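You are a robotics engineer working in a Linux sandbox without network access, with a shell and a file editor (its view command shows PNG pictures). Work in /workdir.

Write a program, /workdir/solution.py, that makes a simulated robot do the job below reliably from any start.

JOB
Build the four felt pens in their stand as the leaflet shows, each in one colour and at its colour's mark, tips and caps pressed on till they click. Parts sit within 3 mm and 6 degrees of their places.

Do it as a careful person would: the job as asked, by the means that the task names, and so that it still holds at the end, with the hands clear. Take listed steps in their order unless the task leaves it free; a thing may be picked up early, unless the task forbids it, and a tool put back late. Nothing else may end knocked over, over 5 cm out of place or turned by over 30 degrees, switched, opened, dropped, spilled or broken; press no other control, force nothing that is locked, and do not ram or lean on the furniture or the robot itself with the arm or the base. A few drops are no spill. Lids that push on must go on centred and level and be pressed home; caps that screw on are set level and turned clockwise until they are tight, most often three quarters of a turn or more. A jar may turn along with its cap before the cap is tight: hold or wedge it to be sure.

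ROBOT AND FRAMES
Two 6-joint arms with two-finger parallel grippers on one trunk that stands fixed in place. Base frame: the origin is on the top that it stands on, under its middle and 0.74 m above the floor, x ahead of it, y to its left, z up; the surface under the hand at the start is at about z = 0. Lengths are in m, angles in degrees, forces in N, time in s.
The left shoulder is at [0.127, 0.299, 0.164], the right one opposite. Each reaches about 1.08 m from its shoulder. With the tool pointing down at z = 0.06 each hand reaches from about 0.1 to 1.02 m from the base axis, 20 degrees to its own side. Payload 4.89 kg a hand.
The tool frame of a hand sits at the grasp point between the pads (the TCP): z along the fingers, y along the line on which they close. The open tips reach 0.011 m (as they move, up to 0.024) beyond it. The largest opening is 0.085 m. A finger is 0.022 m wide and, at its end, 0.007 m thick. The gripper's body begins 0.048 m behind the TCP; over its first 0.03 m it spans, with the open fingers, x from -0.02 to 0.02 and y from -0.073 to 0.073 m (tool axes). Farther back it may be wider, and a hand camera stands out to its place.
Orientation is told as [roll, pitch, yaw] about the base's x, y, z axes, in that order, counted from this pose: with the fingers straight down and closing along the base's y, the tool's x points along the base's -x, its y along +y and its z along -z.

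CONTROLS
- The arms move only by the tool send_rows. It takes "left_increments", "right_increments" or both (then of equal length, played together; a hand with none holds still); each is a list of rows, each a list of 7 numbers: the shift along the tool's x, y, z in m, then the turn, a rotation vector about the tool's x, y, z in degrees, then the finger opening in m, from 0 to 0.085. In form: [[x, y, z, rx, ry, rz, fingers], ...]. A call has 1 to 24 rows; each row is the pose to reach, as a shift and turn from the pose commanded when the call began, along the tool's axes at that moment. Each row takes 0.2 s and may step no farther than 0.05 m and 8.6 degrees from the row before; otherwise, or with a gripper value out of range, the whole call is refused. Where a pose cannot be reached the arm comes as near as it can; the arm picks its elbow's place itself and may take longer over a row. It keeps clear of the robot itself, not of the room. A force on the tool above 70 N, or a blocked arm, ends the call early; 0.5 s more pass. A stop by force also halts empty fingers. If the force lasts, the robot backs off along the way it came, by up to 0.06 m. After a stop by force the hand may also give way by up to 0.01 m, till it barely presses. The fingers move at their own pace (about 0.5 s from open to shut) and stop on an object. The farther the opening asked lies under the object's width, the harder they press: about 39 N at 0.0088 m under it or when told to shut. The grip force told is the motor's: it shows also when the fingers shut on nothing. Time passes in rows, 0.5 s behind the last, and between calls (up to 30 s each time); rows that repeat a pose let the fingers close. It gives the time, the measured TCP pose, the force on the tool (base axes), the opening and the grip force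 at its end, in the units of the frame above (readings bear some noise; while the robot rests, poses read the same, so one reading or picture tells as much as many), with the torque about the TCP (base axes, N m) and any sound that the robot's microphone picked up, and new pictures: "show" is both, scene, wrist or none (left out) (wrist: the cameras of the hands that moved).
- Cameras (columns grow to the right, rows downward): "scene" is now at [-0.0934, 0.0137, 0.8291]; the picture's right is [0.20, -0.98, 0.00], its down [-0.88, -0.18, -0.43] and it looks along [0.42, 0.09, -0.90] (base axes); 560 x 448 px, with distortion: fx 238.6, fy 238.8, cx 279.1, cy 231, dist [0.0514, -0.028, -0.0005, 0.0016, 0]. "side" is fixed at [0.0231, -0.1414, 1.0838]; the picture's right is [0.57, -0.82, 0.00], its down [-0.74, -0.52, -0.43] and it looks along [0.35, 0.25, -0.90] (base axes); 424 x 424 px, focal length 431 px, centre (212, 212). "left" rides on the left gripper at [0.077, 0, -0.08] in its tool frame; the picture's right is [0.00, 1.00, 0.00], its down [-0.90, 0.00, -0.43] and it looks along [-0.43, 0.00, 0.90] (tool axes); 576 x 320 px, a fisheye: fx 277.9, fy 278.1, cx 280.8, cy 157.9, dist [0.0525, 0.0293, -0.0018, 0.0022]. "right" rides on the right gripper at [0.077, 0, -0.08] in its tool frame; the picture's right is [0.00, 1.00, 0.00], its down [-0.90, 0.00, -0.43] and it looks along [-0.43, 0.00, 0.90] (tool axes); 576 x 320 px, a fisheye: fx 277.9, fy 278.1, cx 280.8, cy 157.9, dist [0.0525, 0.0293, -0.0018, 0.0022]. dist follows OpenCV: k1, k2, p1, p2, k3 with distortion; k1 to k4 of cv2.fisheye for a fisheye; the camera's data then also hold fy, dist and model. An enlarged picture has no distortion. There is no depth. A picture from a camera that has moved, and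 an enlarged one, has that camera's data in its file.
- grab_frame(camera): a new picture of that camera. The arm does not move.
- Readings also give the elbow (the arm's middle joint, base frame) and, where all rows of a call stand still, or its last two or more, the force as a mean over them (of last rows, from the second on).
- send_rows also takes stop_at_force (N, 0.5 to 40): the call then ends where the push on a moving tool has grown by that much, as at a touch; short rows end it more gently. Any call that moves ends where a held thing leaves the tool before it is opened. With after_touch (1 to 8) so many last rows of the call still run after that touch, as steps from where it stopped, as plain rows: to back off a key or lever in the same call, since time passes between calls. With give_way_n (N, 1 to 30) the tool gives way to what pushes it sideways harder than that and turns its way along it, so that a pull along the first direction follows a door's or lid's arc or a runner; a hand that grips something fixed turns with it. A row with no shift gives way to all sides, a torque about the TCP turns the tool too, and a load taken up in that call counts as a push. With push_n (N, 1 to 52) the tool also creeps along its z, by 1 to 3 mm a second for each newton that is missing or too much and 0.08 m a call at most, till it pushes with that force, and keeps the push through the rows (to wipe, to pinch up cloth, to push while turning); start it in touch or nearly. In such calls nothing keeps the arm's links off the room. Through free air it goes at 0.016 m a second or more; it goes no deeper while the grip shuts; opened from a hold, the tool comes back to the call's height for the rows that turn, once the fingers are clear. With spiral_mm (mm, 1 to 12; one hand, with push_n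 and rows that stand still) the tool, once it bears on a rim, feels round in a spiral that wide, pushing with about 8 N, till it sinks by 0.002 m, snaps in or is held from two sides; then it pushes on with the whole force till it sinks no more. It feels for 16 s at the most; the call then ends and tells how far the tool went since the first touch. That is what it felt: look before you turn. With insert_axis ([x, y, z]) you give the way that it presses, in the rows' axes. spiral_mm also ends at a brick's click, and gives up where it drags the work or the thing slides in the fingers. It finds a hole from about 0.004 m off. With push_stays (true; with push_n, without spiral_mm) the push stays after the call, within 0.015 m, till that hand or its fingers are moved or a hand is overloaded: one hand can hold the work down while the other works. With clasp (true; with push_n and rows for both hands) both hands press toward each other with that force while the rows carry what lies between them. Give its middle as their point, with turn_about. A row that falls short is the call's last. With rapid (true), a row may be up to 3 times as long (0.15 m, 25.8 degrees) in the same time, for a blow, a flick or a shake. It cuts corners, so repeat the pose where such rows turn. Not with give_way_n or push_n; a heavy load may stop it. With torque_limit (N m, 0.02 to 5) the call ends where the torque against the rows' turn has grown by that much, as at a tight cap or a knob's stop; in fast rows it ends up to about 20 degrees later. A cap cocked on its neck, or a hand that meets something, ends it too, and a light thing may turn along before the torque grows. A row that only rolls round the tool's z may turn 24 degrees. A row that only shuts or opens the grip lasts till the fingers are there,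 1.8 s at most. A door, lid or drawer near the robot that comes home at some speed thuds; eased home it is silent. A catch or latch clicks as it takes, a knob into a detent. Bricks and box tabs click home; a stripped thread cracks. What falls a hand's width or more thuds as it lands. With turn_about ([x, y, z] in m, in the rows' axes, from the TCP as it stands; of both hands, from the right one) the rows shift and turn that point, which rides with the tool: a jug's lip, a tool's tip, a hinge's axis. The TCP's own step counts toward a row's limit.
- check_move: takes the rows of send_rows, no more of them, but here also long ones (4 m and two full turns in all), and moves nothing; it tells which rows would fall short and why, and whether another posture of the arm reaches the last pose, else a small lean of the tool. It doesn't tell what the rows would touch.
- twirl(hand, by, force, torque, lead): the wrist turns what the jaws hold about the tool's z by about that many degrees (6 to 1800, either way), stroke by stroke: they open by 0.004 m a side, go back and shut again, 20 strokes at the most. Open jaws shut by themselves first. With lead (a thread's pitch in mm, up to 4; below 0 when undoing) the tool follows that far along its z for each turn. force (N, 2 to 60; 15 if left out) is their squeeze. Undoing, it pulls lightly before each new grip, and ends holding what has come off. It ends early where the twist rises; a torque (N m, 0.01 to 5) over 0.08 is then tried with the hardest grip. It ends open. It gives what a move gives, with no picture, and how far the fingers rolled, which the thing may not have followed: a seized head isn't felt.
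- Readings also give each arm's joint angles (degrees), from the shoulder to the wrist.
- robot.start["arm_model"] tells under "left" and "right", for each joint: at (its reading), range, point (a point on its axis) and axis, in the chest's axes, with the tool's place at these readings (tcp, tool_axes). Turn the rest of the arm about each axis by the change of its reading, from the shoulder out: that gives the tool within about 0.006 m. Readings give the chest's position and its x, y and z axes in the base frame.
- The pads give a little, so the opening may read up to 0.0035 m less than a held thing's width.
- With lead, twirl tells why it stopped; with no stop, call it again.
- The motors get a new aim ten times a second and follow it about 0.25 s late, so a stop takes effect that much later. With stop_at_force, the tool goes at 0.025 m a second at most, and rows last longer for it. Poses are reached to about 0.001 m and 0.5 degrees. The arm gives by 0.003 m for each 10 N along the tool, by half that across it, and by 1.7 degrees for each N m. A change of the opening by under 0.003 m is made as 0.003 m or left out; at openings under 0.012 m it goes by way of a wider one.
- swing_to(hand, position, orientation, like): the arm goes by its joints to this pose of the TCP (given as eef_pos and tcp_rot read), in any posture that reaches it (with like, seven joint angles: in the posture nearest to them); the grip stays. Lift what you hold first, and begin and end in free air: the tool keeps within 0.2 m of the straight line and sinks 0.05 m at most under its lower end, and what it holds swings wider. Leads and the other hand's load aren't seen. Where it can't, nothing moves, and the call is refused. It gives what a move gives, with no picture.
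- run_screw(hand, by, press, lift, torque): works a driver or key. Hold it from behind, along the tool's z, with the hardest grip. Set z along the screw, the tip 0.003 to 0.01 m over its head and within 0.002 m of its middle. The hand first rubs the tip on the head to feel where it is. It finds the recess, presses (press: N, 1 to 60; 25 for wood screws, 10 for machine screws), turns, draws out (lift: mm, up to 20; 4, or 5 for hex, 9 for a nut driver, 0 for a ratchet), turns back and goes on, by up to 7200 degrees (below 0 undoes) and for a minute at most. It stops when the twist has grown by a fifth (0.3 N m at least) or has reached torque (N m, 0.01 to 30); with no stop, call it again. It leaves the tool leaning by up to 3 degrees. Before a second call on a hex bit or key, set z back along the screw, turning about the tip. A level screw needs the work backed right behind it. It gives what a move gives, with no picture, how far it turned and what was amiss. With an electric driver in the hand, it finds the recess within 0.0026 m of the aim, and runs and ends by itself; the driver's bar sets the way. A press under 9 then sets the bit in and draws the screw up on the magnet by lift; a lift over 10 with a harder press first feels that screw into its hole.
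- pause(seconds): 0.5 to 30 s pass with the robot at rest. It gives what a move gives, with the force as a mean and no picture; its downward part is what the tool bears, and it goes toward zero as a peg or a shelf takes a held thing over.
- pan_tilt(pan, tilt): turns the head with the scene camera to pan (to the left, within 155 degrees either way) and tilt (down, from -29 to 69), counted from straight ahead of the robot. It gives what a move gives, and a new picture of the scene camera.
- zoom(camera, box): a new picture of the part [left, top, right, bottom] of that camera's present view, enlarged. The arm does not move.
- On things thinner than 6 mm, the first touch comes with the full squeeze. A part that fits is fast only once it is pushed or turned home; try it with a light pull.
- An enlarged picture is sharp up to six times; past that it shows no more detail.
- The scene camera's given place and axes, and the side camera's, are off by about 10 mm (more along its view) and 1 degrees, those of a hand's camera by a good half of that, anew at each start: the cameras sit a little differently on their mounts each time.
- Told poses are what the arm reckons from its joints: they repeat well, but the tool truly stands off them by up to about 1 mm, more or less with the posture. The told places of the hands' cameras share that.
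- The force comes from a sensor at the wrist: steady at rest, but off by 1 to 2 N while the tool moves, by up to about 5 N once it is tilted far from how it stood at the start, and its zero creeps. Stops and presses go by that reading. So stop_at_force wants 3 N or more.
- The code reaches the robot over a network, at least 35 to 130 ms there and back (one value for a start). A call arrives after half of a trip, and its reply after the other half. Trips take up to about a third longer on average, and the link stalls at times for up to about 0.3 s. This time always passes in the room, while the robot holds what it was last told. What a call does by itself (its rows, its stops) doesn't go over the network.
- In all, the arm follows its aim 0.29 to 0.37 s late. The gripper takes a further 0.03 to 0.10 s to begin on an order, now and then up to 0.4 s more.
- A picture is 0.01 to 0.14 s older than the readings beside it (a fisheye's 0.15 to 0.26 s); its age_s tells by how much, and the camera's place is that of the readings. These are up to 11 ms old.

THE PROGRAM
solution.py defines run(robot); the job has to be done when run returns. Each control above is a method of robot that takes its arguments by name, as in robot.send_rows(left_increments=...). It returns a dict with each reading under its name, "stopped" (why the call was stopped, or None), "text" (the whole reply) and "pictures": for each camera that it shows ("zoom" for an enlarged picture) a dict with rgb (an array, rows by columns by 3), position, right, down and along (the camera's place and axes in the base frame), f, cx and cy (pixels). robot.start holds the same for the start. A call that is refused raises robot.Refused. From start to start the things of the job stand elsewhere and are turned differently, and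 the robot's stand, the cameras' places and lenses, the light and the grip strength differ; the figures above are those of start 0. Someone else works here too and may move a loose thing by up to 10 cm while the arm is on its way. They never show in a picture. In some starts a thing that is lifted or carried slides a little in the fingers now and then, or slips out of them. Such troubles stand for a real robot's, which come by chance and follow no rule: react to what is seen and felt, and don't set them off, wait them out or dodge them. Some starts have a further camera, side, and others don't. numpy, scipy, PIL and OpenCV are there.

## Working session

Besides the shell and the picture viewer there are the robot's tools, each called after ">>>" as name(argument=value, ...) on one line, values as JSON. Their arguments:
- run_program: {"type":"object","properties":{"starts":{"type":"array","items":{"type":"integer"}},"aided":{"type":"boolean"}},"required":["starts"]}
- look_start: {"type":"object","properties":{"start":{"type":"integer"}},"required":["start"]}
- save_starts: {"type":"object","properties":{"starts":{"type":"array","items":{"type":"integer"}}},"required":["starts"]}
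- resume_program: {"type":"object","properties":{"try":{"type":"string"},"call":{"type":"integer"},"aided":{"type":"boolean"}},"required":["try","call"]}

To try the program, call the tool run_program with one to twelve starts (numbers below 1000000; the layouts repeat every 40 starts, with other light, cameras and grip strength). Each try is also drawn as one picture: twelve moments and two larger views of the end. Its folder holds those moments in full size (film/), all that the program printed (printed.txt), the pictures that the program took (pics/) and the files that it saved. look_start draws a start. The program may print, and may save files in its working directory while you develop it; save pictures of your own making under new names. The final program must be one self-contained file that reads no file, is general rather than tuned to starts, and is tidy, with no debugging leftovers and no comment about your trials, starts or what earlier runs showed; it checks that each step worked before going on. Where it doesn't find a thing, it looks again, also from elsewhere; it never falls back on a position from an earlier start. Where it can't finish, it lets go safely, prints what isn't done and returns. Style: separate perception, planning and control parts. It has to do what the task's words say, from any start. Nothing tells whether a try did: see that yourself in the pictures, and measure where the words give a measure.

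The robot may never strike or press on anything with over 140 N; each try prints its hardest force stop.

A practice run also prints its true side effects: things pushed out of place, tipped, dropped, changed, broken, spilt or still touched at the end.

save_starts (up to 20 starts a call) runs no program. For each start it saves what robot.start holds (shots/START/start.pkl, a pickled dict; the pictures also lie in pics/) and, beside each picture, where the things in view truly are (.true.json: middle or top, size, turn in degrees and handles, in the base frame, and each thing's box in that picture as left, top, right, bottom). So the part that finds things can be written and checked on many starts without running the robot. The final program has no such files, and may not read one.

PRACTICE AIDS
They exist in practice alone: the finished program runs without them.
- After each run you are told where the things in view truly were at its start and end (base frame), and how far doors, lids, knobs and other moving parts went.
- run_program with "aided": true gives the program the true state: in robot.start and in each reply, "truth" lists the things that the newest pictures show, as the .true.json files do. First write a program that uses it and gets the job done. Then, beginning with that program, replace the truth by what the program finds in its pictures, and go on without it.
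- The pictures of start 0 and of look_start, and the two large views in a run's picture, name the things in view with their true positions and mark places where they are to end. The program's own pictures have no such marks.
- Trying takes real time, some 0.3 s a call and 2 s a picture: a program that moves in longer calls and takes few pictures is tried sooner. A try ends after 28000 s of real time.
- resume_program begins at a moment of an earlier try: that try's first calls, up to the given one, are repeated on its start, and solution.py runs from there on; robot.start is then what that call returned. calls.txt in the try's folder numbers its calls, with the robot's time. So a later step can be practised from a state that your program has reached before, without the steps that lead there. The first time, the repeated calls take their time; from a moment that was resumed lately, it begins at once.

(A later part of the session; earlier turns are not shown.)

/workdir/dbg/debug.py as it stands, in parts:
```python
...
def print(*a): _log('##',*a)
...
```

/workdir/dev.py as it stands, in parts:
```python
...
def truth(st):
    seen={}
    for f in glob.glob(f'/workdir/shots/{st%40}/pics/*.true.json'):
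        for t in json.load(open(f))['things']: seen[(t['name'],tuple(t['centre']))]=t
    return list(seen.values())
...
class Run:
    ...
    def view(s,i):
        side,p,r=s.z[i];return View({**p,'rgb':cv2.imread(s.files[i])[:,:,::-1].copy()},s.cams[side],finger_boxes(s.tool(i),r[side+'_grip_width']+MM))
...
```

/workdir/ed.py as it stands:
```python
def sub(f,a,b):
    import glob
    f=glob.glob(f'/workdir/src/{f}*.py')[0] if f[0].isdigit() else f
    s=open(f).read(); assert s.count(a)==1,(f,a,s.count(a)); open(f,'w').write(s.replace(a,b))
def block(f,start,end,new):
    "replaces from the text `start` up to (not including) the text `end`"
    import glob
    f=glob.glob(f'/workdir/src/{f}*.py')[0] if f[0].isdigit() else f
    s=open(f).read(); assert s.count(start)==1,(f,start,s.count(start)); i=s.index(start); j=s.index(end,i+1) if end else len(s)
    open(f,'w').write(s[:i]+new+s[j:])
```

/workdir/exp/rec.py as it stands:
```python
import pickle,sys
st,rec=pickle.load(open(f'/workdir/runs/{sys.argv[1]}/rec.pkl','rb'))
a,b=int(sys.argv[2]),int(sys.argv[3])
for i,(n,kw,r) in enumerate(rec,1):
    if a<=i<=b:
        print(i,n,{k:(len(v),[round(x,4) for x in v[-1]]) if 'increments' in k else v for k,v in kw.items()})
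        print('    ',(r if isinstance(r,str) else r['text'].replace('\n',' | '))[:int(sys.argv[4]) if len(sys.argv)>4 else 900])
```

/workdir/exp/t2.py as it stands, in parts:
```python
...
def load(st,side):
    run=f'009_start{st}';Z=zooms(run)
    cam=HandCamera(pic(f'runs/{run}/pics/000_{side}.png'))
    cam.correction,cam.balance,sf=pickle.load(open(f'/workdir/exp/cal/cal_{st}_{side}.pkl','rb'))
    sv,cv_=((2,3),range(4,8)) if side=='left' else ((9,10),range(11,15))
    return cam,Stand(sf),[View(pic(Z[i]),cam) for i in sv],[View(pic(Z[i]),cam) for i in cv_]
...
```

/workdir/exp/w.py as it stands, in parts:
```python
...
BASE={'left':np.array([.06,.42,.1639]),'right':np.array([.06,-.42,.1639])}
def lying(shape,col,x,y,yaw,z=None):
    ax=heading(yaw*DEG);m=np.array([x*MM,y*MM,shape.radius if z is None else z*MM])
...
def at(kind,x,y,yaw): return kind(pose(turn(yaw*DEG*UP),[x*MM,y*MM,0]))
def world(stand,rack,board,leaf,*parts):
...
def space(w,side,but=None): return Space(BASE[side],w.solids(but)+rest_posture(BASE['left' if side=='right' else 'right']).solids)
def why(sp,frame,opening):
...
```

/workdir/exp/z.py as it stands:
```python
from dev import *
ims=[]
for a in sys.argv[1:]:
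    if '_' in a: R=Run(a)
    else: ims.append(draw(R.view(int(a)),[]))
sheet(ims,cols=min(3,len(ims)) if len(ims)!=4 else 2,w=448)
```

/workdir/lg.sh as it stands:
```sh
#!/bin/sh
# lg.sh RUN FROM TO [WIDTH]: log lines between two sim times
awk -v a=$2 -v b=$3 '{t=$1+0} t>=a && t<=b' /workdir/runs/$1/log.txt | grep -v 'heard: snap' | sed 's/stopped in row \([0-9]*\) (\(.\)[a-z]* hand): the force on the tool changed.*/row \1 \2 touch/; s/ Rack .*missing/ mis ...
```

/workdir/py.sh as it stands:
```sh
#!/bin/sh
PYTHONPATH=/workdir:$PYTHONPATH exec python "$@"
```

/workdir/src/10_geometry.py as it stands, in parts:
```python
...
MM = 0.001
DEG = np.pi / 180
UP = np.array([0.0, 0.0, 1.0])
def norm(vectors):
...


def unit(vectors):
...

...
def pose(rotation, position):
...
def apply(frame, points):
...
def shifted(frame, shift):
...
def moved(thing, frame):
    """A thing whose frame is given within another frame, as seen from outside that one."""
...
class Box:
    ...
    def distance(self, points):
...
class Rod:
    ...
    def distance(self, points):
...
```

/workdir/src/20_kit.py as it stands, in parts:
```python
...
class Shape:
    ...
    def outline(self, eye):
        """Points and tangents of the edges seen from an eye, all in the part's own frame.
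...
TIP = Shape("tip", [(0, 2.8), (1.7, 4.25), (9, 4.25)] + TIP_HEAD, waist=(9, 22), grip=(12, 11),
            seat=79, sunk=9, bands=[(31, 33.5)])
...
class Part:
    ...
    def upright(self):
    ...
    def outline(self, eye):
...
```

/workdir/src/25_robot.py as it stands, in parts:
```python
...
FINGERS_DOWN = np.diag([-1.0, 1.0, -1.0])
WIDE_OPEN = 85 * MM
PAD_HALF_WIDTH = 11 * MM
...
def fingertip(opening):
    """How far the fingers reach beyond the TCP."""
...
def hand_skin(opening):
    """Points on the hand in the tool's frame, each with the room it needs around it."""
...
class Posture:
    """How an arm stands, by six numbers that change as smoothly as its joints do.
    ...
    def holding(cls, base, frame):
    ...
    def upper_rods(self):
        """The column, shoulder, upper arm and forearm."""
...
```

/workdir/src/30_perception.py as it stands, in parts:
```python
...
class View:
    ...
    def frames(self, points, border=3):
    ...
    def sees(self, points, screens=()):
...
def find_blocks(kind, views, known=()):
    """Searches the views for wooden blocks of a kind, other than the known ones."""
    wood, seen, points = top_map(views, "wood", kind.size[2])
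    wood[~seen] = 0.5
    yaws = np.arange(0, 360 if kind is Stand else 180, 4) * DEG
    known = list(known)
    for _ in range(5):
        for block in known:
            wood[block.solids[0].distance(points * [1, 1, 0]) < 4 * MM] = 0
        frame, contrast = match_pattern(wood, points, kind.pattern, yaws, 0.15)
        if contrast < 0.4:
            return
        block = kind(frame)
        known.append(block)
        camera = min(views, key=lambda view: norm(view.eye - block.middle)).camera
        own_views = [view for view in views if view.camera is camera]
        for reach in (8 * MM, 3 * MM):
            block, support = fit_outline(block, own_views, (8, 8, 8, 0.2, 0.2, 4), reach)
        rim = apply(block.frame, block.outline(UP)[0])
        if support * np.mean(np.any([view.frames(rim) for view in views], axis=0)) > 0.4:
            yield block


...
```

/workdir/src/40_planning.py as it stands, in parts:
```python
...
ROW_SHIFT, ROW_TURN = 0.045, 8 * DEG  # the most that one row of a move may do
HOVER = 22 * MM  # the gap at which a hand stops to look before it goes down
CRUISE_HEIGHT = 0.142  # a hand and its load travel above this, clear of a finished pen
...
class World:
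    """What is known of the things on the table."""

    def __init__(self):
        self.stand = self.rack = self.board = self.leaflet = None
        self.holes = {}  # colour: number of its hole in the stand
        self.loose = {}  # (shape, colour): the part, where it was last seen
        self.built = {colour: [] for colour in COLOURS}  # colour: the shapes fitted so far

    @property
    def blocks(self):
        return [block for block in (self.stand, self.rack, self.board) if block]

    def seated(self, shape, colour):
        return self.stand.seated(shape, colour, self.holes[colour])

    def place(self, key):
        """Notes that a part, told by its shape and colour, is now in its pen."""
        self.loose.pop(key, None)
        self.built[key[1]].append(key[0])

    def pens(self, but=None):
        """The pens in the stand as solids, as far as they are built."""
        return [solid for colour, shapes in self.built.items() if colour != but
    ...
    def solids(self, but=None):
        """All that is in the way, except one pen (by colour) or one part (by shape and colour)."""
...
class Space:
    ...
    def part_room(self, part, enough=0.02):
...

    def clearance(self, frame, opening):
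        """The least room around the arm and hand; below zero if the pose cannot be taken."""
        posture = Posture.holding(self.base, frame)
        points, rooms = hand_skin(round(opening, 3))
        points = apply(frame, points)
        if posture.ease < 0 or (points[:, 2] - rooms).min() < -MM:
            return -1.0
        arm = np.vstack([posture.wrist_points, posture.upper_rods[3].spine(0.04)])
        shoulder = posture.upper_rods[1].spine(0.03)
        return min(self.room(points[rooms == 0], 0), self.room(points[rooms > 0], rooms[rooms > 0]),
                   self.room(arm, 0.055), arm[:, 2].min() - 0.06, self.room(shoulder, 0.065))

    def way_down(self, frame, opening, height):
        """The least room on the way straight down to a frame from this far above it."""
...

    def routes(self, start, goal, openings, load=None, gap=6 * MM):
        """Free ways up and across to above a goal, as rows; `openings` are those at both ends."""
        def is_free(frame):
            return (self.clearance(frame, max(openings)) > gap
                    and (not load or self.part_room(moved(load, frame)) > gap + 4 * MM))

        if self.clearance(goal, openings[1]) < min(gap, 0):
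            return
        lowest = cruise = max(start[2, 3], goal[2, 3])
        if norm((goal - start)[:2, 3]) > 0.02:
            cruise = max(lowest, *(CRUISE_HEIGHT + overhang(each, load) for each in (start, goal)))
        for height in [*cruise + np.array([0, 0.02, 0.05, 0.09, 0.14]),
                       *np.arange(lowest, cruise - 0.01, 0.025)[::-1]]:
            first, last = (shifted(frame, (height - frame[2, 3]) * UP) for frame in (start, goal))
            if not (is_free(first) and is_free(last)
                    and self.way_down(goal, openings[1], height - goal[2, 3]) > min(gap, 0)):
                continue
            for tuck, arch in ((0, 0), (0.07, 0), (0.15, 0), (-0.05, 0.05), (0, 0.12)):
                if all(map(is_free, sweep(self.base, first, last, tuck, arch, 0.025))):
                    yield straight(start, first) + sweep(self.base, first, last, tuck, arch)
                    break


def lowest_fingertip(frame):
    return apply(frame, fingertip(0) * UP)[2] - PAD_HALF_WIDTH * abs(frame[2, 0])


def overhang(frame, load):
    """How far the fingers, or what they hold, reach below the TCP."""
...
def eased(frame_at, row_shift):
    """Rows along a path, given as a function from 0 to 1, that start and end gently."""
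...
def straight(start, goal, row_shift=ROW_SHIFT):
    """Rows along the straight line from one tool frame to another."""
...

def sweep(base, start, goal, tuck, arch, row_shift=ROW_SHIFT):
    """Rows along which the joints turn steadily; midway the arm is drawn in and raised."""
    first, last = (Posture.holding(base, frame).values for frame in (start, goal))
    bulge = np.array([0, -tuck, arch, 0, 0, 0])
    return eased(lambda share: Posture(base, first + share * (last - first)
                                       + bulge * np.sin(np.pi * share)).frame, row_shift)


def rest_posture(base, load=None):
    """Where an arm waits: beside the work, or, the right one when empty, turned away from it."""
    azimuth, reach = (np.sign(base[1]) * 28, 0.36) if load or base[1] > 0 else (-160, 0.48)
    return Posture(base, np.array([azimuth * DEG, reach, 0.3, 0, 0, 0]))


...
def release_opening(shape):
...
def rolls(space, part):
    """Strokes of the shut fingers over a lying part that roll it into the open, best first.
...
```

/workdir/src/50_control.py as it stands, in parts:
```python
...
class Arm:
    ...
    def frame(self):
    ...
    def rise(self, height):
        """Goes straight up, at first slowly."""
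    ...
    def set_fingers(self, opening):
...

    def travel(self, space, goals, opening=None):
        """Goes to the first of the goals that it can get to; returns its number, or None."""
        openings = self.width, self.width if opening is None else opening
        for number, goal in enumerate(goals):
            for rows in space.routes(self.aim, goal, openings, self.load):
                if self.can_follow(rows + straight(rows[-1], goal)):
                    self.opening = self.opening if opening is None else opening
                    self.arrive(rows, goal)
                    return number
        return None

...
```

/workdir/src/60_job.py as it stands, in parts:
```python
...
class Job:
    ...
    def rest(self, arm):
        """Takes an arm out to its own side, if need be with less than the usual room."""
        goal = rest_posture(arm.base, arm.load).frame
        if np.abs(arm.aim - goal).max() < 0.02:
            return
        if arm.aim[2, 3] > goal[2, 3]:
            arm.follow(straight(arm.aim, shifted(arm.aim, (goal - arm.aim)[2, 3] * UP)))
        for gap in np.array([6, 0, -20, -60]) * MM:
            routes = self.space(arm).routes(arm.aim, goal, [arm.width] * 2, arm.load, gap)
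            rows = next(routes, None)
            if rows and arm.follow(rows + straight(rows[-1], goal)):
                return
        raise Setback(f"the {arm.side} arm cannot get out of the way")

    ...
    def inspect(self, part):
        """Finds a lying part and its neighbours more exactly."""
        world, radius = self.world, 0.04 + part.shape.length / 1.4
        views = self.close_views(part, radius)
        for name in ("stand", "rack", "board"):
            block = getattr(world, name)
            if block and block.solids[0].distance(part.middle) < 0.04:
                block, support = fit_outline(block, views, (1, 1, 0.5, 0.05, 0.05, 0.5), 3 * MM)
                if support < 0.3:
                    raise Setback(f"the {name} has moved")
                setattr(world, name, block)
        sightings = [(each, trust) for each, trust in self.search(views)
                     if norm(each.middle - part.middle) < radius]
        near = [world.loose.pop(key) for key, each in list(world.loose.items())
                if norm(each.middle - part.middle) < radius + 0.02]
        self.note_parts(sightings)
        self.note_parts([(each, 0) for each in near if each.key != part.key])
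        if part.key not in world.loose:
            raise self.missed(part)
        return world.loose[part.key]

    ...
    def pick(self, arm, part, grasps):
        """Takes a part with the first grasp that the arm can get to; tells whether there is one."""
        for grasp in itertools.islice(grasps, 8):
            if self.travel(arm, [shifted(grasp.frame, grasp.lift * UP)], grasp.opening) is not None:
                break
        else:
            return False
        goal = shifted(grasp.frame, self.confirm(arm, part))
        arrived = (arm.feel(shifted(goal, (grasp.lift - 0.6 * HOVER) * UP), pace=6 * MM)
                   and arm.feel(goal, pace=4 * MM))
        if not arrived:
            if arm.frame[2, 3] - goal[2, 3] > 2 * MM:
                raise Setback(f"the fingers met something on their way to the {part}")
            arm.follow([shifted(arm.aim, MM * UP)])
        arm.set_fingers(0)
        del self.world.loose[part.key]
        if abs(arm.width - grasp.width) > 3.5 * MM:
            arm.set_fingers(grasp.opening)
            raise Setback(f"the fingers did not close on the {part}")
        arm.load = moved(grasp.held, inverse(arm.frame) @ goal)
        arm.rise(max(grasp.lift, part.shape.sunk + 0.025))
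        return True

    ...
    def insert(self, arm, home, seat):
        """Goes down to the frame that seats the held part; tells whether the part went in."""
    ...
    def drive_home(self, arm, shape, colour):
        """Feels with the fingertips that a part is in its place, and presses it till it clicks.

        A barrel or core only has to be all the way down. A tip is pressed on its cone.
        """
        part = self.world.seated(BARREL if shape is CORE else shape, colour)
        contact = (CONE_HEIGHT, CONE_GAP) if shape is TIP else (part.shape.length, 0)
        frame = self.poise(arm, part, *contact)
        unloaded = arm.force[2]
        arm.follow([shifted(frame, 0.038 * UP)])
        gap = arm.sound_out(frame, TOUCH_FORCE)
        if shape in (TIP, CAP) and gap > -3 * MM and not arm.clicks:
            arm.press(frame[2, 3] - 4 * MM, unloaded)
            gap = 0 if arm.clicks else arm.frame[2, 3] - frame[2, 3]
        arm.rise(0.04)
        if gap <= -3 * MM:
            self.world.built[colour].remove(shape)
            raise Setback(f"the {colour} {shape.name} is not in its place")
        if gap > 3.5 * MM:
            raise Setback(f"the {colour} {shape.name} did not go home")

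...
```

```bash
cd /workdir && cat > exp/t26.py <<'E'
import sys;sys.path.insert(0,'/workdir/exp')
from w import *
def parts(p):
    points, rooms = (values[::-5] for values in hand_skin(WIDE_OPEN));hand = apply(p.frame, points)
    return np.array([p.span - 0.155, 0.805 - p.span, p.reach - 0.118,0.2 * (171 * DEG - abs(p.roll)), 0.2 * (65 * DEG - abs(p.splay)),*((rod.distance(hand) - rooms).min() - gap for rod, gap in zip(p.upper_rods, (0, 0, 0.047, 0.005))),*(rod.distance(p.wrist_points).min() - 0.055 for rod in p.upper_rods[:3])])*1e3
def frame_at(run,c,side):
    st,rec=pickle.load(open(f'runs/{run}/rec.pkl','rb'))
    r=[r for n,k,r in rec[:c] if isinstance(r,dict) and 't' in r][-1]
    return pose(Rotation.from_euler('xyz',r[side+'_tcp_rot'],degrees=True).as_matrix()@FINGERS_DOWN,r[side+'_eef_pos'])
if __name__=='__main__':
  for run,c,side in (('021_start6',52,'right'),('021_start12',487,'left'),('021_start12',490,'left'),('021_start12',496,'left')):
    f=frame_at(run,c,side);p=Posture.holding(BASE[side],f);w=world((315,134,-124),(315,380,90),(315,-155,-90),(520,0,0))
    print(run,f[:3,3]*1e3,p.values*[1/DEG,1e3,1e3,1/DEG,1/DEG,1/DEG],parts(p),why(space(w,side),f,.085))
    g=rest_posture(BASE[side]).frame
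    for h in (0,.1): print('   ',[why(space(w,side),x,.03) for x in sweep(BASE[side],shifted(f,h*UP),shifted(g,(f[2,3]+h-g[2,3])*UP),0,0,.025)[:6]])
E
./py.sh exp/t26.py
```

```text
021_start6 [442.1 133.1 213.1] [ 36.7 746.5 213.1 -28.7  19.6  31.4] [567.8  82.2 628.5 487.2 158.5 530.3 528.2 278.5 106.  566.6 587.3 266.6] 5.8 arm Box[835.   0. 500.]
    ['1.1 arm Box[835.   0. 500.]', '-3.5 arm Box[835.   0. 500.]', '-8.0 arm Box[835.   0. 500.]', '-15.4 arm Box[835.   0. 500.]', '-22.7 arm Box[835.   0. 500.]', '-29.9 arm Box[835.   0. 500.]']
    ['1.1 arm Box[835.   0. 500.]', '-3.5 arm Box[835.   0. 500.]', '-8.0 arm Box[835.   0. 500.]', '-15.4 arm Box[835.   0. 500.]', '-22.7 arm Box[835.   0. 500.]', '-29.9 arm Box[835.   0. 500.]']
021_start12 [ 239.5 -403.9   75.6] [-68.6 832.8  75.6  -0.1   0.1  21.9] [593.8  56.2 714.8 520.5 226.4 662.5 669.8 347.8  98.7 587.5 599.6 267.2] 20.6 hand Rod[  94. -514.  164.]
    ['32.9 hand Rod[  94. -514.  164.]', '45.2 hand Rod[  94. -514.  164.]', '57.6 hand Rod[  94. -514.  164.]', '70.2 hand Rod[  94. -514.  164.]', '83.0 hand Rod[  60. -420.  112.]', '84.6 hand Box[ 315. -155.    8.]']
    ['36.4 hand Rod[  60. -420.  112.]', '47.7 hand Rod[  60. -420.  112.]', '59.2 hand Rod[  60. -420.  112.]', '71.0 hand Rod[  60. -420.  112.]', '83.1 hand Rod[  60. -420.  112.]', '95.7 hand Rod[  60. -420.  112.]']
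021_start12 [ 239.5 -403.8  144.9] [-68.6 832.7 144.9  -0.1   0.1  21.9] [610.9  39.1 714.7 520.5 226.4 662.5 673.5 334.1  97.3 601.1 617.5 271.4] 22.7 hand Rod[  94. -514.  164.]
    ['36.3 hand Rod[  60. -420.  112.]', '47.6 hand Rod[  60. -420.  112.]', '59.1 hand Rod[  60. -420.  112.]', '70.9 hand Rod[  60. -420.  112.]', '83.1 hand Rod[  60. -420.  112.]', '95.6 hand Rod[  60. -420.  112.]']
    ['73.6 hand Rod[  60. -420.  112.]', '71.4 arm Box[650.   0. 822.]', '68.5 arm Box[650.   0. 822.]', '66.5 arm Box[650.   0. 822.]', '65.3 arm Box[650.   0. 822.]', '65.1 arm Box[650.   0. 822.]']
021_start12 [ 240.2 -403.2  284.7] [-68.5 831.9 284.7   0.    0.1  22. ] [661.8 -11.8 713.9 520.2 226.6 679.4 699.8 288.5  91.4 648.1 670.6 305.6] ease-12
    ['ease-8', 'ease-4', 'ease-0', '27.2 arm Box[650.   0. 822.]', '25.6 arm Box[650.   0. 822.]', '25.3 arm Box[650.   0. 822.]']
    ['ease-57', 'ease-54', 'ease-50', 'ease-46', 'ease-43', 'ease-39']
```

```bash
cd /workdir && echo S7; ./lg.sh 021_start7 770 1000 230 | grep -v "seen\|pick False"; echo S14; ./lg.sh 021_start14 1005 1140 230 | grep -v "seen\|pick False"
```

```text
S7
783s c488 z70   press 0 zero -1.2 11.4/-2 10.3/-1 9.2/2 8.7/4 7.9/6 7.4/8 7.0/11 6.0/13 5.6/15 4.9/19 4.7/20 3.0/22 1.9/22 0.4/21 -0.8/23 -0.3/13 -0.0/3 0.2/-0
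783s c488 z70 insert True red tip off [0.7 0.4 -0.8] F [0.9 -1.3 -0.5]
797s c497 z71   stop: row 5 r touch
798s c498 z71   gap [2.1] F [0.2 -0.8 -0.3] stand 0.91 [0.5 -0.3 0.5]
813s c511 z71   stop: stopped in row 2 (right hand): the held thing left the tool; the commanded pose is now the measured one
814s c512 z71   press 1 zero -0.3 5.9/2 5.5/6 5.2/8 4.6/11 4.1/13 3.4/14 3.3/19 3.3/21 3.2/24 0.4/21 0.5/12 0.7/5 0.9/3
815s c513 z71   stop: stopped in row 4 (right hand): the held thing left the tool; the commanded pose is now the measured one
816s c514 z71 ## Looking again, since the hand was stopped on its way up.
816s c514 z71   last fits {'Stand': 0.91, 'Board': 0.98, 'Part': 0.93} red tip [218.3 -273.7 6.6] yaw 78 pitch -0.6 0.95
873s c554 z79 stock Stand [318.3 5.9 0.4] -58.4 missing []
901s c561 z80   stop: row 8 l touch
902s c562 z80   gap [-3.5] F [0.2 -0.5 1.9] stand 0.89 [-0.1 0.0 -0.2]
904s c563 z80 ## Looking again, since the red tip is not in its place.
904s c563 z80   last fits {'Stand': 0.89, 'Board': 0.97, 'Part': 0.35}  tip [268.0 536.5 19.4] yaw -46 pitch -89.8 0.00
953s c601 z88 stock Stand [318.4 5.9 -0.0] -58.4 missing ['red tip']
S14
1008s c603 z75   press 0 zero 0.3 11.6/-0 9.5/0 9.0/2 8.1/4 7.5/6 6.8/7 6.4/9 6.0/12 5.1/14 4.9/14 4.7/18 3.8/20 3.4/22 2.3/24 1.2/24 -0.5/24 -0.3/16 -0.0/7 0.1/5 0.4/1
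1008s c603 z75 insert True blue tip off [-0.6 0.0 -0.6] F [1.1 2.1 0.9]
1022s c612 z76   stop: row 6 r touch
1023s c613 z76   gap [0.7] F [1.0 0.4 -0.2] stand 0.81 [0.9 0.7 0.1]
1040s c627 z76   stop: stopped in row 2 (right hand): the held thing left the tool; the commanded pose is now the measured one
1042s c629 z76   stop: stopped in row 2 (right hand): the held thing left the tool; the commanded pose is now the measured one
1045s c632 z76   press 1 zero 0.1 4.6/2 4.4/5 4.0/8 3.6/9 2.6/12 2.1/14 2.1/16 2.1/18 2.0/21 2.0/25 -1.2/21 -1.2/15 -1.0/7 0.6/7 0.3/-1 1.5/2 1.8/0
1046s c633 z76   stop: stopped in row 4 (right hand): the held thing left the tool; the commanded pose is now the measured one
1047s c634 z76 ## Looking again, since the hand was stopped on its way up.
1047s c634 z76   last fits {'Stand': 0.81, 'Board': 0.9, 'Part': 0.84} blue tip [181.6 -80.3 7.1] yaw -30 pitch -0.7 0.98
1106s c674 z84 stock Stand [330.8 88.4 0.2] 57.1 missing []
1136s c681 z85   stop: row 8 l touch
1137s c682 z85   gap [-3.3] F [0.1 -0.6 -0.3] stand 0.66 [-0.2 -0.1 0.1]
1139s c683 z85 ## Looking again, since the blue tip is not in its place.
1139s c683 z85   last fits {'Stand': 0.66, 'Board': 0.88, 'Part': 0.48}  tip [189.3 604.9 6.9] yaw -82 pitch -2.1 0.00
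```

```bash
cd /workdir && echo S10; ./lg.sh 021_start10 865 1000 200; echo S16; ./lg.sh 021_start16 590 615 200; echo S7;  ./lg.sh 021_start7 295 400 200; echo S3; ./lg.sh 021_start3 880 925 200; echo S11; ./lg.sh 021_start11 890 945 200; echo S5; ./lg.sh 021_start5 1420 1460 250
```

```text
S10
866s c506 z66   press 1 zero -0.8 11.5/-1 10.7/-1 8.9/0 8.4/1 7.2/4 6.0/6 5.6/8 4.8/9 3.4/11 1.4/11 1.7/2 2.9/-0
866s c506 z66 insert True green tip off [0.3 0.4 1.9] F [0.9 -3.4 -0.5]
870s c508 z66 DONE green tip 1
897s c521 z68 ## Looking again, since the stand has moved.
897s c521 z68   last fits {'Stand': 0.0, 'Board': 0.98, 'Part': 0.93} green tip [318.1 -399.2 6.5] yaw 170 pitch 0.1 0.93
951s c560 z76   seen gre-cap:0.93 red-cap:0.92 blu-tip:0.82 bla-cap:0.80 blu-cap:0.73 bla-tip:0.69
951s c560 z76   seen gre-cap:0.91 red-cap:0.87 blu-tip:0.84 blu-tip:0.61
951s c560 z76 stock Stand [296.8 -21.4 -0.0] -138.3 missing []
997s c573 z78 ## Looking again, since the stand has moved.
997s c573 z78   last fits {'Stand': 0.0, 'Board': 0.97, 'Part': 0.53}  tip [270.0 582.5 19.5] yaw 57 pitch -90.0 0.00
S16
591s c366 z49 DONE red tip 1
602s c375 z51   seen gre-tip:0.86
602s c375 z51 inspect green tip [268.4 -379.3 6.0] yaw 21 pitch -0.6 moved [0.1 -0.6 -0.1]
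602s c375 z51 pick False right green tip w [85.2] None
602s c375 z51 pick False left green tip w [0.0] None
602s c375 z51 pick False right green tip w [85.2] None
602s c375 z51 pick False left green tip w [0.0] None
602s c375 z51 roll False green tip
612s c377 z51 roll False green tip
612s c377 z51 ## Looking again, since there is no room to take the green tip.
612s c377 z51   last fits {'Stand': 0.89, 'Board': 0.87, 'Part': 0.26} green tip [273.5 -376.0 17.4] yaw 38 pitch 32.7 0.19
S7
310s c188 z32 ## Looking again, since the blue barrel is not where it was.
310s c188 z32   last fits {'Stand': 0.9, 'Board': 0.97, 'Part': 0.09} black barrel [332.2 -63.4 74.2] yaw -138 pitch -87.7 0.04
365s c227 z40   seen gre-tip:0.92 red-cap:0.91 bla-cap:0.89 blu-tip:0.89 red-tip:0.89 blu-cap:0.84 gre-cap:0.83 bla-bar:0.79 bla-tip:0.72
365s c227 z40   seen red-cap:0.94 blu-ink:0.86 red-ink:0.84 gre-ink:0.83 bla-ink:0.83 bla-bar:0.75 blu-bar:0.73 blu-tip:0.63 blu-bar:0.57 bla-tip:0.46
365s c227 z40 stock Stand [318.4 5.9 0.2] -58.5 missing []
S3
887s c522 z65   press 1 zero 2.0 11.3/2 10.3/1 8.8/3 8.2/5 7.8/6 6.7/9 6.3/11 5.4/13 4.7/16 4.2/19 3.7/21 1.9/18 -0.0/20 0.3/10 0.5/6 0.6/2
887s c522 z65 insert True blue tip off [-0.5 0.2 -0.4] F [-0.2 0.3 2.4]
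890s c524 z65 DONE blue tip 1
890s c524 z65 pick False left black tip w [23.9] None
890s c524 z65 pick False right black tip w [23.2] None
919s c534 z66 ## Looking again, since the black tip is not where it was.
919s c534 z66   last fits {'Stand': 0.0, 'Board': 0.95, 'Part': 0.17}  tip [285.1 569.8 20.4] yaw 51 pitch -88.4 0.00
S11
899s c522 z65   press 1 zero -0.3 11.2/0 10.4/-0 9.2/2 8.0/4 7.1/6 6.3/8 5.6/10 4.5/13 2.7/11 0.9/11 1.0/1 1.6/-1
899s c522 z65 insert True blue tip off [0.2 -0.2 0.6] F [1.3 -0.1 -0.7]
902s c524 z65 DONE blue tip 1
930s c537 z67   seen bla-tip:0.95
930s c537 z67 inspect black tip [217.8 -248.7 6.4] yaw -34 pitch -0.1 moved [0.3 -0.4 -0.2]
942s c543 z68 ## Looking again, since the black tip is not where it was.
942s c543 z68   last fits {'Stand': 0.8, 'Board': 0.97, 'Part': 0.0} black tip [217.8 -248.7 6.4] yaw -34 pitch -0.1 0.00
S5
1420s c816 z95   clip -0.5 green cap [215.6 29.2 104.9] yaw 127 pitch 89.9 0.98
1420s c816 z95 DONE green cap 1
1432s c825 z97   seen bla-cap:0.74 blu-cap:0.73
1432s c825 z97 inspect blue cap [322.9 -316.8 25.2] yaw -44 pitch 2.7 moved [-0.8 -0.2 0.8]
1442s c830 z98   confirm right blue cap [0.4 0.4 0.0] 0.95 tilt 42 open [27.6]
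1450s c834 z98 pick True right blue cap w [21.1] [17.1 0.4 42.5][-0.71 0.00 -0.70]
1457s c837 z98   stop: stopped in row 8 (right hand): the held thing left the tool; the commanded pose is now the measured one
1457s c837 z98   heard: thud
1458s c838 z98 ## Looking again, since the hand was stopped on its way.
1458s c838 z98   last fits {'Stand': 0.92, 'Board': 0.58, 'Part': 0.95} blue cap [323.3 -316.3 25.3] yaw -44 pitch 1.5 0.95
```

```bash
cd /workdir && ./py.sh exp/z.py 021_start10 67 68 021_start3 66 021_start11 68 021_start7 32 021_start16 51; grep -m1 stock runs/021_start3/log.txt | cut -c1-260; grep -m2 seen runs/021_start3/log.txt | cut -c1-260; grep -m2 seen runs/021_start7/log.txt | cut -c1-260; grep -m1 stock runs/021_start16/log.txt | cut -c1-260
```

```text
161s c103 z21 stock Stand [300.2 93.7 -0.1] -14.6 Rack [307.8 319.9 -0.4] 99.9 Board [315.0 -205.4 -0.3] -90.0 Leaflet [519.7 76.0 0.0] 2.0 missing []
161s c103 z21   seen red-cap:0.95 gre-cap:0.94 blu-tip:0.88 bla-ink:0.87 red-ink:0.87 blu-bar:0.83 blu-ink:0.83 gre-ink:0.83 red-bar:0.82 gre-bar:0.81 bla-bar:0.81 bla-tip:0.65 bla-tip:0.59 bla-tip:0.56
161s c103 z21   seen red-cap:0.93 blu-cap:0.91 gre-cap:0.91 red-tip:0.87 blu-tip:0.86 gre-tip:0.82 bla-cap:0.76 bla-tip:0.48
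149s c102 z21   seen red-cap:0.94 blu-ink:0.85 red-ink:0.84 blu-tip:0.83 gre-ink:0.83 bla-ink:0.82 gre-bar:0.76 bla-bar:0.73 red-bar:0.69 blu-cap:0.66 blu-bar:0.57
149s c102 z21   seen gre-tip:0.93 red-cap:0.91 blu-cap:0.91 red-tip:0.90 blu-tip:0.88 bla-cap:0.87 gre-cap:0.85 bla-bar:0.81 bla-tip:0.66 bla-ink:0.65 gre-bar:0.48
152s c102 z21 stock Stand [273.0 48.7 0.2] 40.0 Rack [299.9 283.2 -0.5] 85.6 Board [315.3 -254.9 -0.1] -90.0 Leaflet [524.2 17.7 0.0] -2.0 missing []
```

View /workdir/pics/m.png

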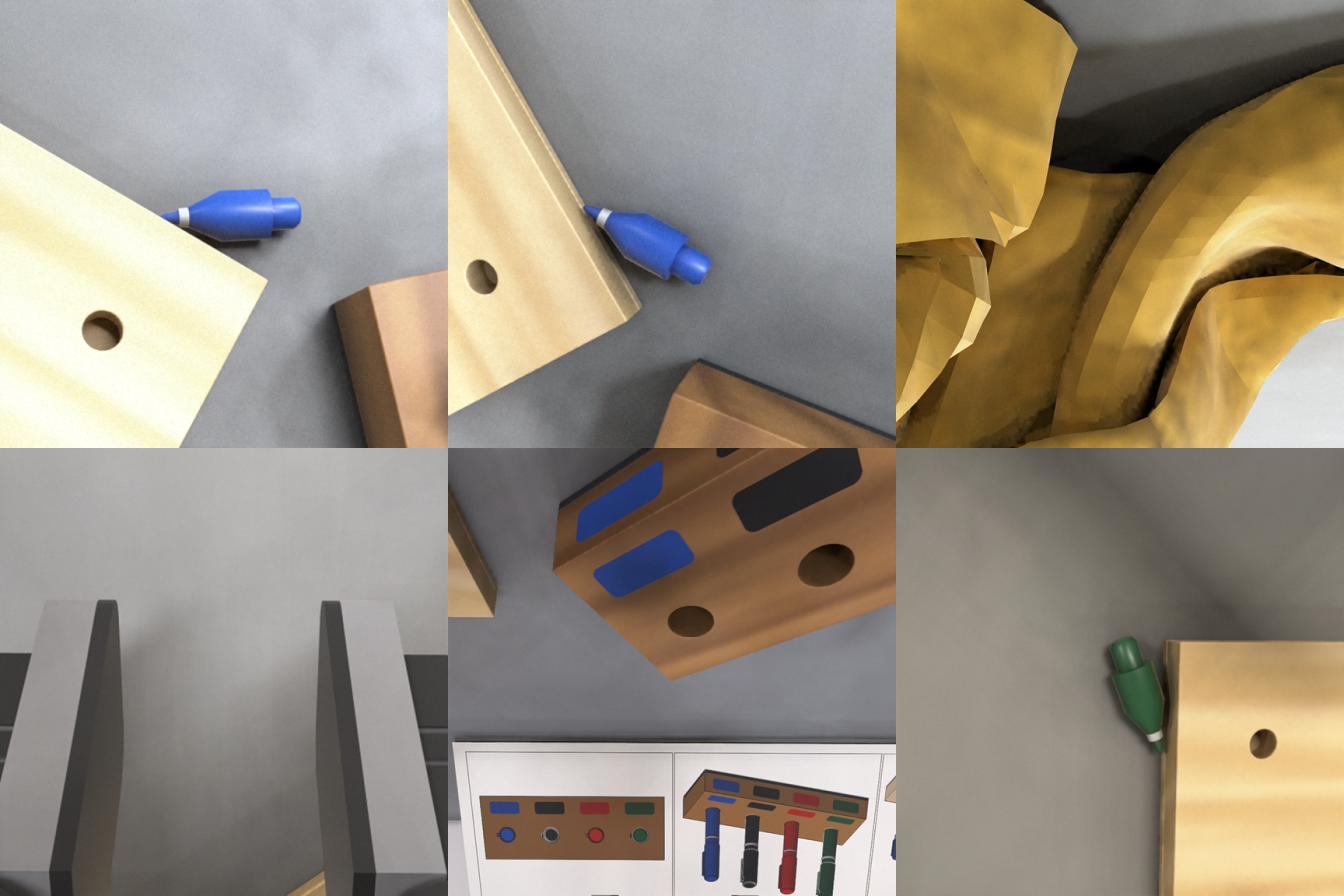

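```bash
cd /workdir && grep -h "pick True.*cap" runs/019*/log.txt runs/021*/log.txt | sed 's/.* w \[\([0-9.]*\)\].*/\1/' | sort -n | tr '\n' ' '; echo; grep -c thud runs/019*/log.txt runs/021*/log.txt | grep -v ':0'; grep "left the tool" runs/019*/log.txt runs/021*/log.txt | cut -c1-60 | tr '\n' ' '; echo; cat exp/bench.py; python exp/rec.py 021_start5 833 837 2000 | grep -o "^8[0-9]* [a-z_]*\|right_eef_pos: [^|]*\|right_grip_width: [^|]*\|right_grasp_force: [^|]*\|right_force: [^|]*" | tr '\n' ' '
```

```text
17.9 17.9 18.0 18.0 18.2 18.2 18.2 18.2 18.4 18.4 18.5 18.5 18.5 18.5 18.5 18.5 18.5 18.5 18.5 18.5 18.5 18.5 18.6 18.6 18.6 18.6 18.7 18.7 18.7 18.7 18.7 18.8 18.9 20.3 20.9 20.9 21.1 21.1 21.1 21.1 21.1 21.1 21.1 21.1 21.1 21.2 21.2 21.2 21.2 21.2 21.2 21.3 21.3 21.3 21.3 21.3 21.3 21.3 21.3 21.6 21.6 21.6 21.6 21.7 21.7 21.8 49.6 49.9 49.9 50.0 50.0 50.0 50.2 
runs/021_start14/log.txt:1
runs/021_start5/log.txt:1
runs/021_start7/log.txt:2
runs/019_start5/log.txt:788s c472 z62   stop: stopped in row runs/019_start5/log.txt:790s c474 z62   stop: stopped in row runs/021_start1/log.txt:739s c466 z56   stop: stopped in row runs/021_start1/log.txt:742s c468 z56   stop: stopped in row runs/021_start1/log.txt:828s c536 z61   stop: stopped in row runs/021_start14/log.txt:1040s c627 z76   stop: stopped in r runs/021_start14/log.txt:1042s c629 z76   stop: stopped in r runs/021_start14/log.txt:1046s c633 z76   stop: stopped in r runs/021_start5/log.txt:746s c444 z57   stop: stopped in row runs/021_start5/log.txt:749s c446 z57   stop: stopped in row runs/021_start5/log.txt:1457s c837 z98   stop: stopped in ro runs/021_start7/log.txt:813s c511 z71   stop: stopped in row runs/021_start7/log.txt:815s c513 z71   stop: stopped in row runs/021_start7/log.txt:1107s c696 z107   stop: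 stopped in r runs/021_start7/log.txt:1307s c814 z115   stop: stopped in r runs/021_start7/log.txt:2016s c1278 z193   stop: stopped in  
"survey benchmark: bench.py RUN..."
from dev import *
for run in sys.argv[1:]:
    R=Run(run);V=[R.view(i) for i in range(8)];t0=time.time()
    stand=find_stand(V);B=[stand,*find_holders(V,stand)];lf=find_leaflet(V)
    T=truth(int(run.split('start')[1]));out=[];ims=[]
    for W,sg in ((V[:4],1),(V[4:],-1)):
        for p,t in find_parts(STEPS,W,B,stand.prints+lf.solids):
            if p.middle[1]*sg<-.06: continue
            d=min(norm(p.middle-x['centre']) for x in T if p.shape.name in x['name'])
            out.append((STEPS.index(p.shape),f"{'' if d<.003 else '?' if d<.012 else '!'}{p.colour[::2][:2]}{'^' if p.upright else ''}{t*100:.0f}"))
    print(run,f'{time.time()-t0:.0f}s',*[STEPS[k].name[:3]+': '+' '.join(o for i,o in out if i==k) for k in range(4)],flush=True)
833 send_rows right_eef_pos: [0.3345, -0.3281, 0.0441]  right_force: [-1.5, -0.7, 0.6]  right_grip_width: 0.0211  right_grasp_force: 33.1  834 send_rows right_eef_pos: [0.3348, -0.3279, 0.0827]  right_force: [-1.6, -1.9, -0.3]  right_grip_width: 0.0211  right_grasp_force: 33.5  835 check_move 836 send_rows right_eef_pos: [0.4101, -0.1549, 0.1852]  right_force: [-1.3, -0.7, 0.2]  right_grip_width: 0.0211  right_grasp_force: 33.0  837 send_rows right_eef_pos: [0.4022, -0.0195, 0.1852]  right_force: [-0.8, -0.8, 0.2]  right_grip_width: 0.0  right_grasp_force: 26.0  
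```

```bash
cd /workdir && cat > exp/t27.py <<'E'
import sys;sys.path.insert(0,'/workdir/exp')
from mock import *
p=lying(TIP,'green',268.4,-379.3,21,6.0)
w=world((273,48.7,40),(300,283,85.6),(315.3,-254.9,-90),(524,18,-2),p)
for side in BASE:
    sp=space(w,side,p.key);r=rolls(sp,p);print(side,len(r))
    along, waist = unit(p.axis * [1, 1, 0]), p.at(p.shape.waist.mean())
    for flip in (-1,1):
      for behind in (.013,.007,.005):
        way=-np.cross(UP,along);axes = np.c_[flip * way, np.cross(-UP, flip * way), -UP]
        f=pose(axes, waist + (PAD_HALF_WIDTH - behind) * way + (p.shape.radius+fingertip(0)) * UP)
        print(flip,behind,why(sp,f,0),why(sp,shifted(f,2*(behind-.002)*way),0),why(sp,shifted(f,HOVER*UP),.03),why(sp,shifted(f,.13*UP),.085))
E
./py.sh exp/t27.py; grep -h "roll\|check" runs/021_start16/log.txt | head -8 | cut -c1-220
```

```text
left 5
-1 0.013 -3.3 hand Box[ 315. -255.    8.] 14.7 hand Box[ 315. -255.    8.] 19.3 hand Box[ 315. -255.    8.] 52.0 hand Rod[  60. -420.  112.]
-1 0.007 1.8 hand Box[ 315. -255.    8.] 9.4 hand Box[ 315. -255.    8.] 19.3 hand Box[ 315. -255.    8.] 52.8 hand Rod[  60. -420.  112.]
-1 0.005 3.5 hand Box[ 315. -255.    8.] 7.6 hand Box[ 315. -255.    8.] 19.3 hand Box[ 315. -255.    8.] 53.1 hand Rod[  60. -420.  112.]
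1 0.013 ease-22 ease-22 ease-22 ease-22
1 0.007 ease-22 ease-22 ease-22 ease-22
1 0.005 ease-22 ease-22 ease-22 ease-22
right 0
-1 0.013 ease-26 ease-23 ease-6 118.5 sh Box[ 315. -255.    8.]
-1 0.007 ease-25 ease-24 ease-5 116.5 sh Box[ 315. -255.    8.]
-1 0.005 ease-25 ease-24 ease-5 115.8 sh Box[ 315. -255.    8.]
1 0.013 ease-26 ease-23 ease-6 118.5 sh Box[ 315. -255.    8.]
1 0.007 ease-25 ease-24 ease-5 116.5 sh Box[ 315. -255.    8.]
1 0.005 ease-25 ease-24 ease-5 115.8 sh Box[ 315. -255.    8.]
602s c375 z51 roll False green tip
612s c377 z51 roll False green tip
687s c423 z61 roll False green tip
697s c425 z61 roll False green tip
770s c471 z71 roll False green tip
782s c473 z71 roll False green tip
852s c519 z81 roll False green tip
862s c521 z81 roll False green tip
```

```bash
cd /workdir && python - <<'E'
from ed import *
block('40','    def clearance(self, frame, opening):','        arm = np.vstack','''    def clearance(self, frame, opening, leeway=0):
        """The least room around the arm and hand; far below zero if the pose cannot be taken."""
        posture = Posture.holding(self.base, frame)
        points, rooms = hand_skin(round(opening, 3))
        points = apply(frame, points)
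        if posture.ease < -leeway or (points[:, 2] - rooms).min() < -MM:
            return -1.0
''')
block('40','    def routes(self','def lowest_fingertip','''    def routes(self, start, goal, openings, load=None, gap=6 * MM):
        """Free ways up and across to above a goal, as rows; `openings` are those at both ends."""
        def is_free(frame, gap):
            return (self.clearance(frame, max(openings), 8 * MM - gap) > gap
                    and (not load or self.part_room(moved(load, frame)) > gap + 4 * MM))

        if self.clearance(goal, openings[1]) < min(gap, 0):
            return
        cruise = max(start[2, 3], goal[2, 3])
        if norm((goal - start)[:2, 3]) > 0.02:
            cruise = CRUISE_HEIGHT + max(overhang(each, load) for each in (start, goal))
        tried = set()
        for height in cruise + np.array([0, 0.02, 0.05, 0.09, 0.14, -0.025, -0.05, -0.075]):
            lifts = tuple(max(height - frame[2, 3], 0) for frame in (start, goal))
            first, last = shifted(start, lifts[0] * UP), shifted(goal, lifts[1] * UP)
            if (lifts not in tried and is_free(first, gap) and is_free(last, gap + 2 * MM)
                    and self.way_down(goal, openings[1], lifts[1]) > min(gap, 0)):
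                for path in sweeps(self.base, first, last):
                    rows = eased(path, CARRYING_SHIFT)
                    if all(is_free(frame, gap) for frame in rows):
                        yield straight(start, first) + (rows if load else eased(path, ROW_SHIFT))
                        break
            tried.add(lifts)


''')
block('40','def sweep(','def rest_posture','''def sweeps(base, start, goal):
    """Paths along which the joints turn smoothly: the direct one, then ever wider detours.

    On a detour the arm is drawn in or raised midway, or the hand is first set upright.
    """
    def curve(second, third):
        return lambda t: Posture(base, (1 - t) ** 2 * ((1 - t) * first + 3 * t * second)
                                 + t ** 2 * (3 * (1 - t) * third + t * last)).frame

    first, last = ends = np.array([Posture.holding(base, each).values for each in (start, goal)])
    for tuck, arch in ((0, 0), (0.09, 0), (0.2, 0), (-0.07, 0.07), (0, 0.16)):
        yield curve(*np.linspace(first, last, 4)[1:3] + [0, -tuck, arch, 0, 0, 0])
    for reach in (0.45, 0.3):
        yield curve(*ends * [1, 0, 1, 0, 0, 1] + [0, reach, 0, 0, 0, 0])


''')
sub('40','HOVER = 22','CARRYING_SHIFT = 0.025  # the same with a part in the fingers\nHOVER = 22')
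sub('50','''    def travel(self, space''','''    def grip(self, width):
        """Shuts the fingers on a thing of about this width, meeting it gently."""
        for opening in (*np.arange(width - 2 * MM, self.opening - 3 * MM, 3.5 * MM)[2::-1], 0):
            self.set_fingers(opening)

    def travel(self, space''')
sub('60','''        arm.set_fingers(0)
        del self.world''','''        arm.grip(grasp.width)
        del self.world''')
sub('60','''            gap = 0 if arm.clicks else arm.frame[2, 3] - frame[2, 3]
        arm.rise(0.04)
''','''            gap = 0 if arm.clicks else arm.frame[2, 3] - frame[2, 3]
        if shape is TIP:
            arm.set_fingers(release_opening(TIP))
        arm.rise(0.04)
''')
sub('60','''            if block and block.solids[0].distance(part.middle) < 0.04:
''','''            if block and sum(view.sees(block.rim).sum() for view in views) > 30:
''')
sub('60','for gap in np.array([6, 0, -20, -60]) * MM:','for gap in np.array([6, 0, -15, -50]) * MM:')
sub('20','''    @property
    def slots(self):
        """Each kind''','''    @property
    def rim(self):
        return apply(self.frame, self.outline(UP)[0])

    @property
    def slots(self):
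        """Each kind''')
sub('30','''        rim = apply(block.frame, block.outline(UP)[0])
        if support * np.mean(np.any([view.frames(rim) for view in views], axis=0)) > 0.4:''','''        if support * np.mean(np.any([view.frames(block.rim) for view in views], axis=0)) > 0.4:''')
E
cat > exp/t28.py <<'E'
from dev import *
for st in range(20):
    T=truth(st);tips=sorted((norm(np.array(t['centre'][:2])-[.06,-.42]),t['centre']) for t in T if t['name']=='felt pen tip')
    b=[t['centre'][:2] for t in T if 'tip block' in t['name']]
    print(st,b[:1],f'{tips[0][0]:.3f}',tips[0][1],'up',sum(c[2]>.02 for d,c in tips),end=' | ' if st%2==0 else '\n')
E
./py.sh exp/t28.py; export OMP_NUM_THREADS=1; (./py.sh exp/bench.py 021_start{1,3,4} > /tmp/b1 &) ; ./py.sh exp/bench.py 021_start{7,11,14,16}; cat /tmp/b1
```

```text
0 [] 0.215 [0.226, -0.283, 0.007] up 0 | 1 [] 0.175 [0.208, -0.327, 0.007] up 2
2 [] 0.228 [0.208, -0.247, 0.007] up 0 | 3 [] 0.190 [0.217, -0.313, 0.007] up 0
4 [] 0.217 [0.233, -0.289, 0.027] up 3 | 5 [] 0.220 [0.234, -0.286, 0.007] up 1
6 [] 0.226 [0.236, -0.279, 0.007] up 1 | 7 [] 0.169 [0.212, -0.346, 0.007] up 0
8 [] 0.223 [0.234, -0.28, 0.007] up 0 | 9 [] 0.237 [0.213, -0.239, 0.007] up 0
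10 [] 0.211 [0.231, -0.296, 0.007] up 1 | 11 [] 0.196 [0.237, -0.336, 0.007] up 1
12 [] 0.214 [0.255, -0.332, 0.007] up 2 | 13 [] 0.190 [0.221, -0.32, 0.007] up 1
14 [] 0.228 [0.232, -0.271, 0.007] up 1 | 15 [] 0.196 [0.242, -0.347, 0.007] up 1
16 [] 0.212 [0.268, -0.379, 0.007] up 2 | 17 [] 0.183 [0.206, -0.309, 0.007] up 0
18 [] 0.218 [0.222, -0.274, 0.007] up 3 | 19 [] 0.259 [0.283, -0.289, 0.027] up 1Traceback (most recent call last):
  File "/workdir/exp/bench.py", line 8, in <module>
    for p,t in find_parts(STEPS,W,B,stand.prints+lf.solids):
                                                 ^^^^^^^^^
AttributeError: 'NoneType' object has no attribute 'solids'
```

```bash
cd /workdir && for f in runs/021*/log.txt; do echo -n "$(dirname $f | cut -d/ -f2): "; grep " stock " $f | head -5 | sed 's/.*Board [^L]*\(Leaflet.*\)\? missing.*/\1;/' | tr '\n' ' '; echo; done; sed -i 's/stand.prints+lf.solids/stand.prints+(lf.solids if lf else [])/' exp/bench.py; sleep 20; cat /tmp/b1; ./py.sh exp/z.py 021_start7 2 3 7 6
```

```text
021_start0: Leaflet [509.6 100.3 0.0] 6.0; 
021_start1: Leaflet [505.5 -7.2 0.0] 4.0; 
021_start10: Leaflet [503.7 36.8 0.0] -4.0; Leaflet [504.9 41.1 0.0] -4.0; Leaflet [504.8 41.9 0.0] -4.0; Leaflet [504.6 38.9 0.0] -4.0; Leaflet [504.9 40.1 0.0] -4.0; 
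021_start11: Leaflet [500.5 28.3 0.0] 0.0; Leaflet [500.1 22.7 0.0] 0.0; 
021_start12: Leaflet [453.0 3.4 0.0] 8.0; 
021_start14: Leaflet [511.0 43.6 0.0] 4.0; Leaflet [511.3 41.0 0.0] 4.0; Leaflet [511.3 39.1 0.0] 4.0; Leaflet [512.2 30.3 0.0] 4.0; Leaflet [468.0 -760.0 0.0] 0.0; 
021_start16: Leaflet [524.2 17.7 0.0] -2.0; Leaflet [522.5 17.3 0.0] -2.0; Leaflet [523.0 15.7 0.0] -2.0; Leaflet [524.0 16.6 0.0] -2.0; Leaflet [524.4 16.2 0.0] -2.0; 
021_start3: Leaflet [519.7 76.0 0.0] 2.0; Leaflet [518.8 98.8 0.0] 2.0; 
021_start4: Leaflet [451.3 107.6 0.0] 8.0; Leaflet [452.3 104.5 0.0] 8.0; Leaflet [451.1 109.3 0.0] 8.0; 
021_start5: Leaflet [518.2 86.2 0.0] 2.0; Leaflet [518.4 78.0 0.0] 2.0; 
021_start6: 
021_start7: ; ; ; ; Leaflet [328.0 858.0 0.0] 0.0; 
021_start1 38s bar: bu^81 ge^76 rd^75 ba^74 ink: ba^85 bu^84 ge^81 rd^78 !ba^74 tip: ge89 rd^88 bu^81 ba53 cap: !bu97 rd94 ge91 ba73
021_start3 32s bar: bu^83 rd^81 ba^81 ge^81 ink: ba^87 rd^87 bu^83 ge^83 tip: !ba^56 rd87 bu86 ge82 ?ba48 cap: rd94 ge^91 !bu90 ba76
021_start4 39s bar: ba^80 ge^80 rd^79 bu^76 ink: ba^85 bu^83 ge^82 rd^79 !ba47 !ba46 !ba^49 !ba^46 tip: !ba^48 bu86 ba^84 ge^82 rd^79 cap: rd94 !bu92 ge89 ba86 !ba^46
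```

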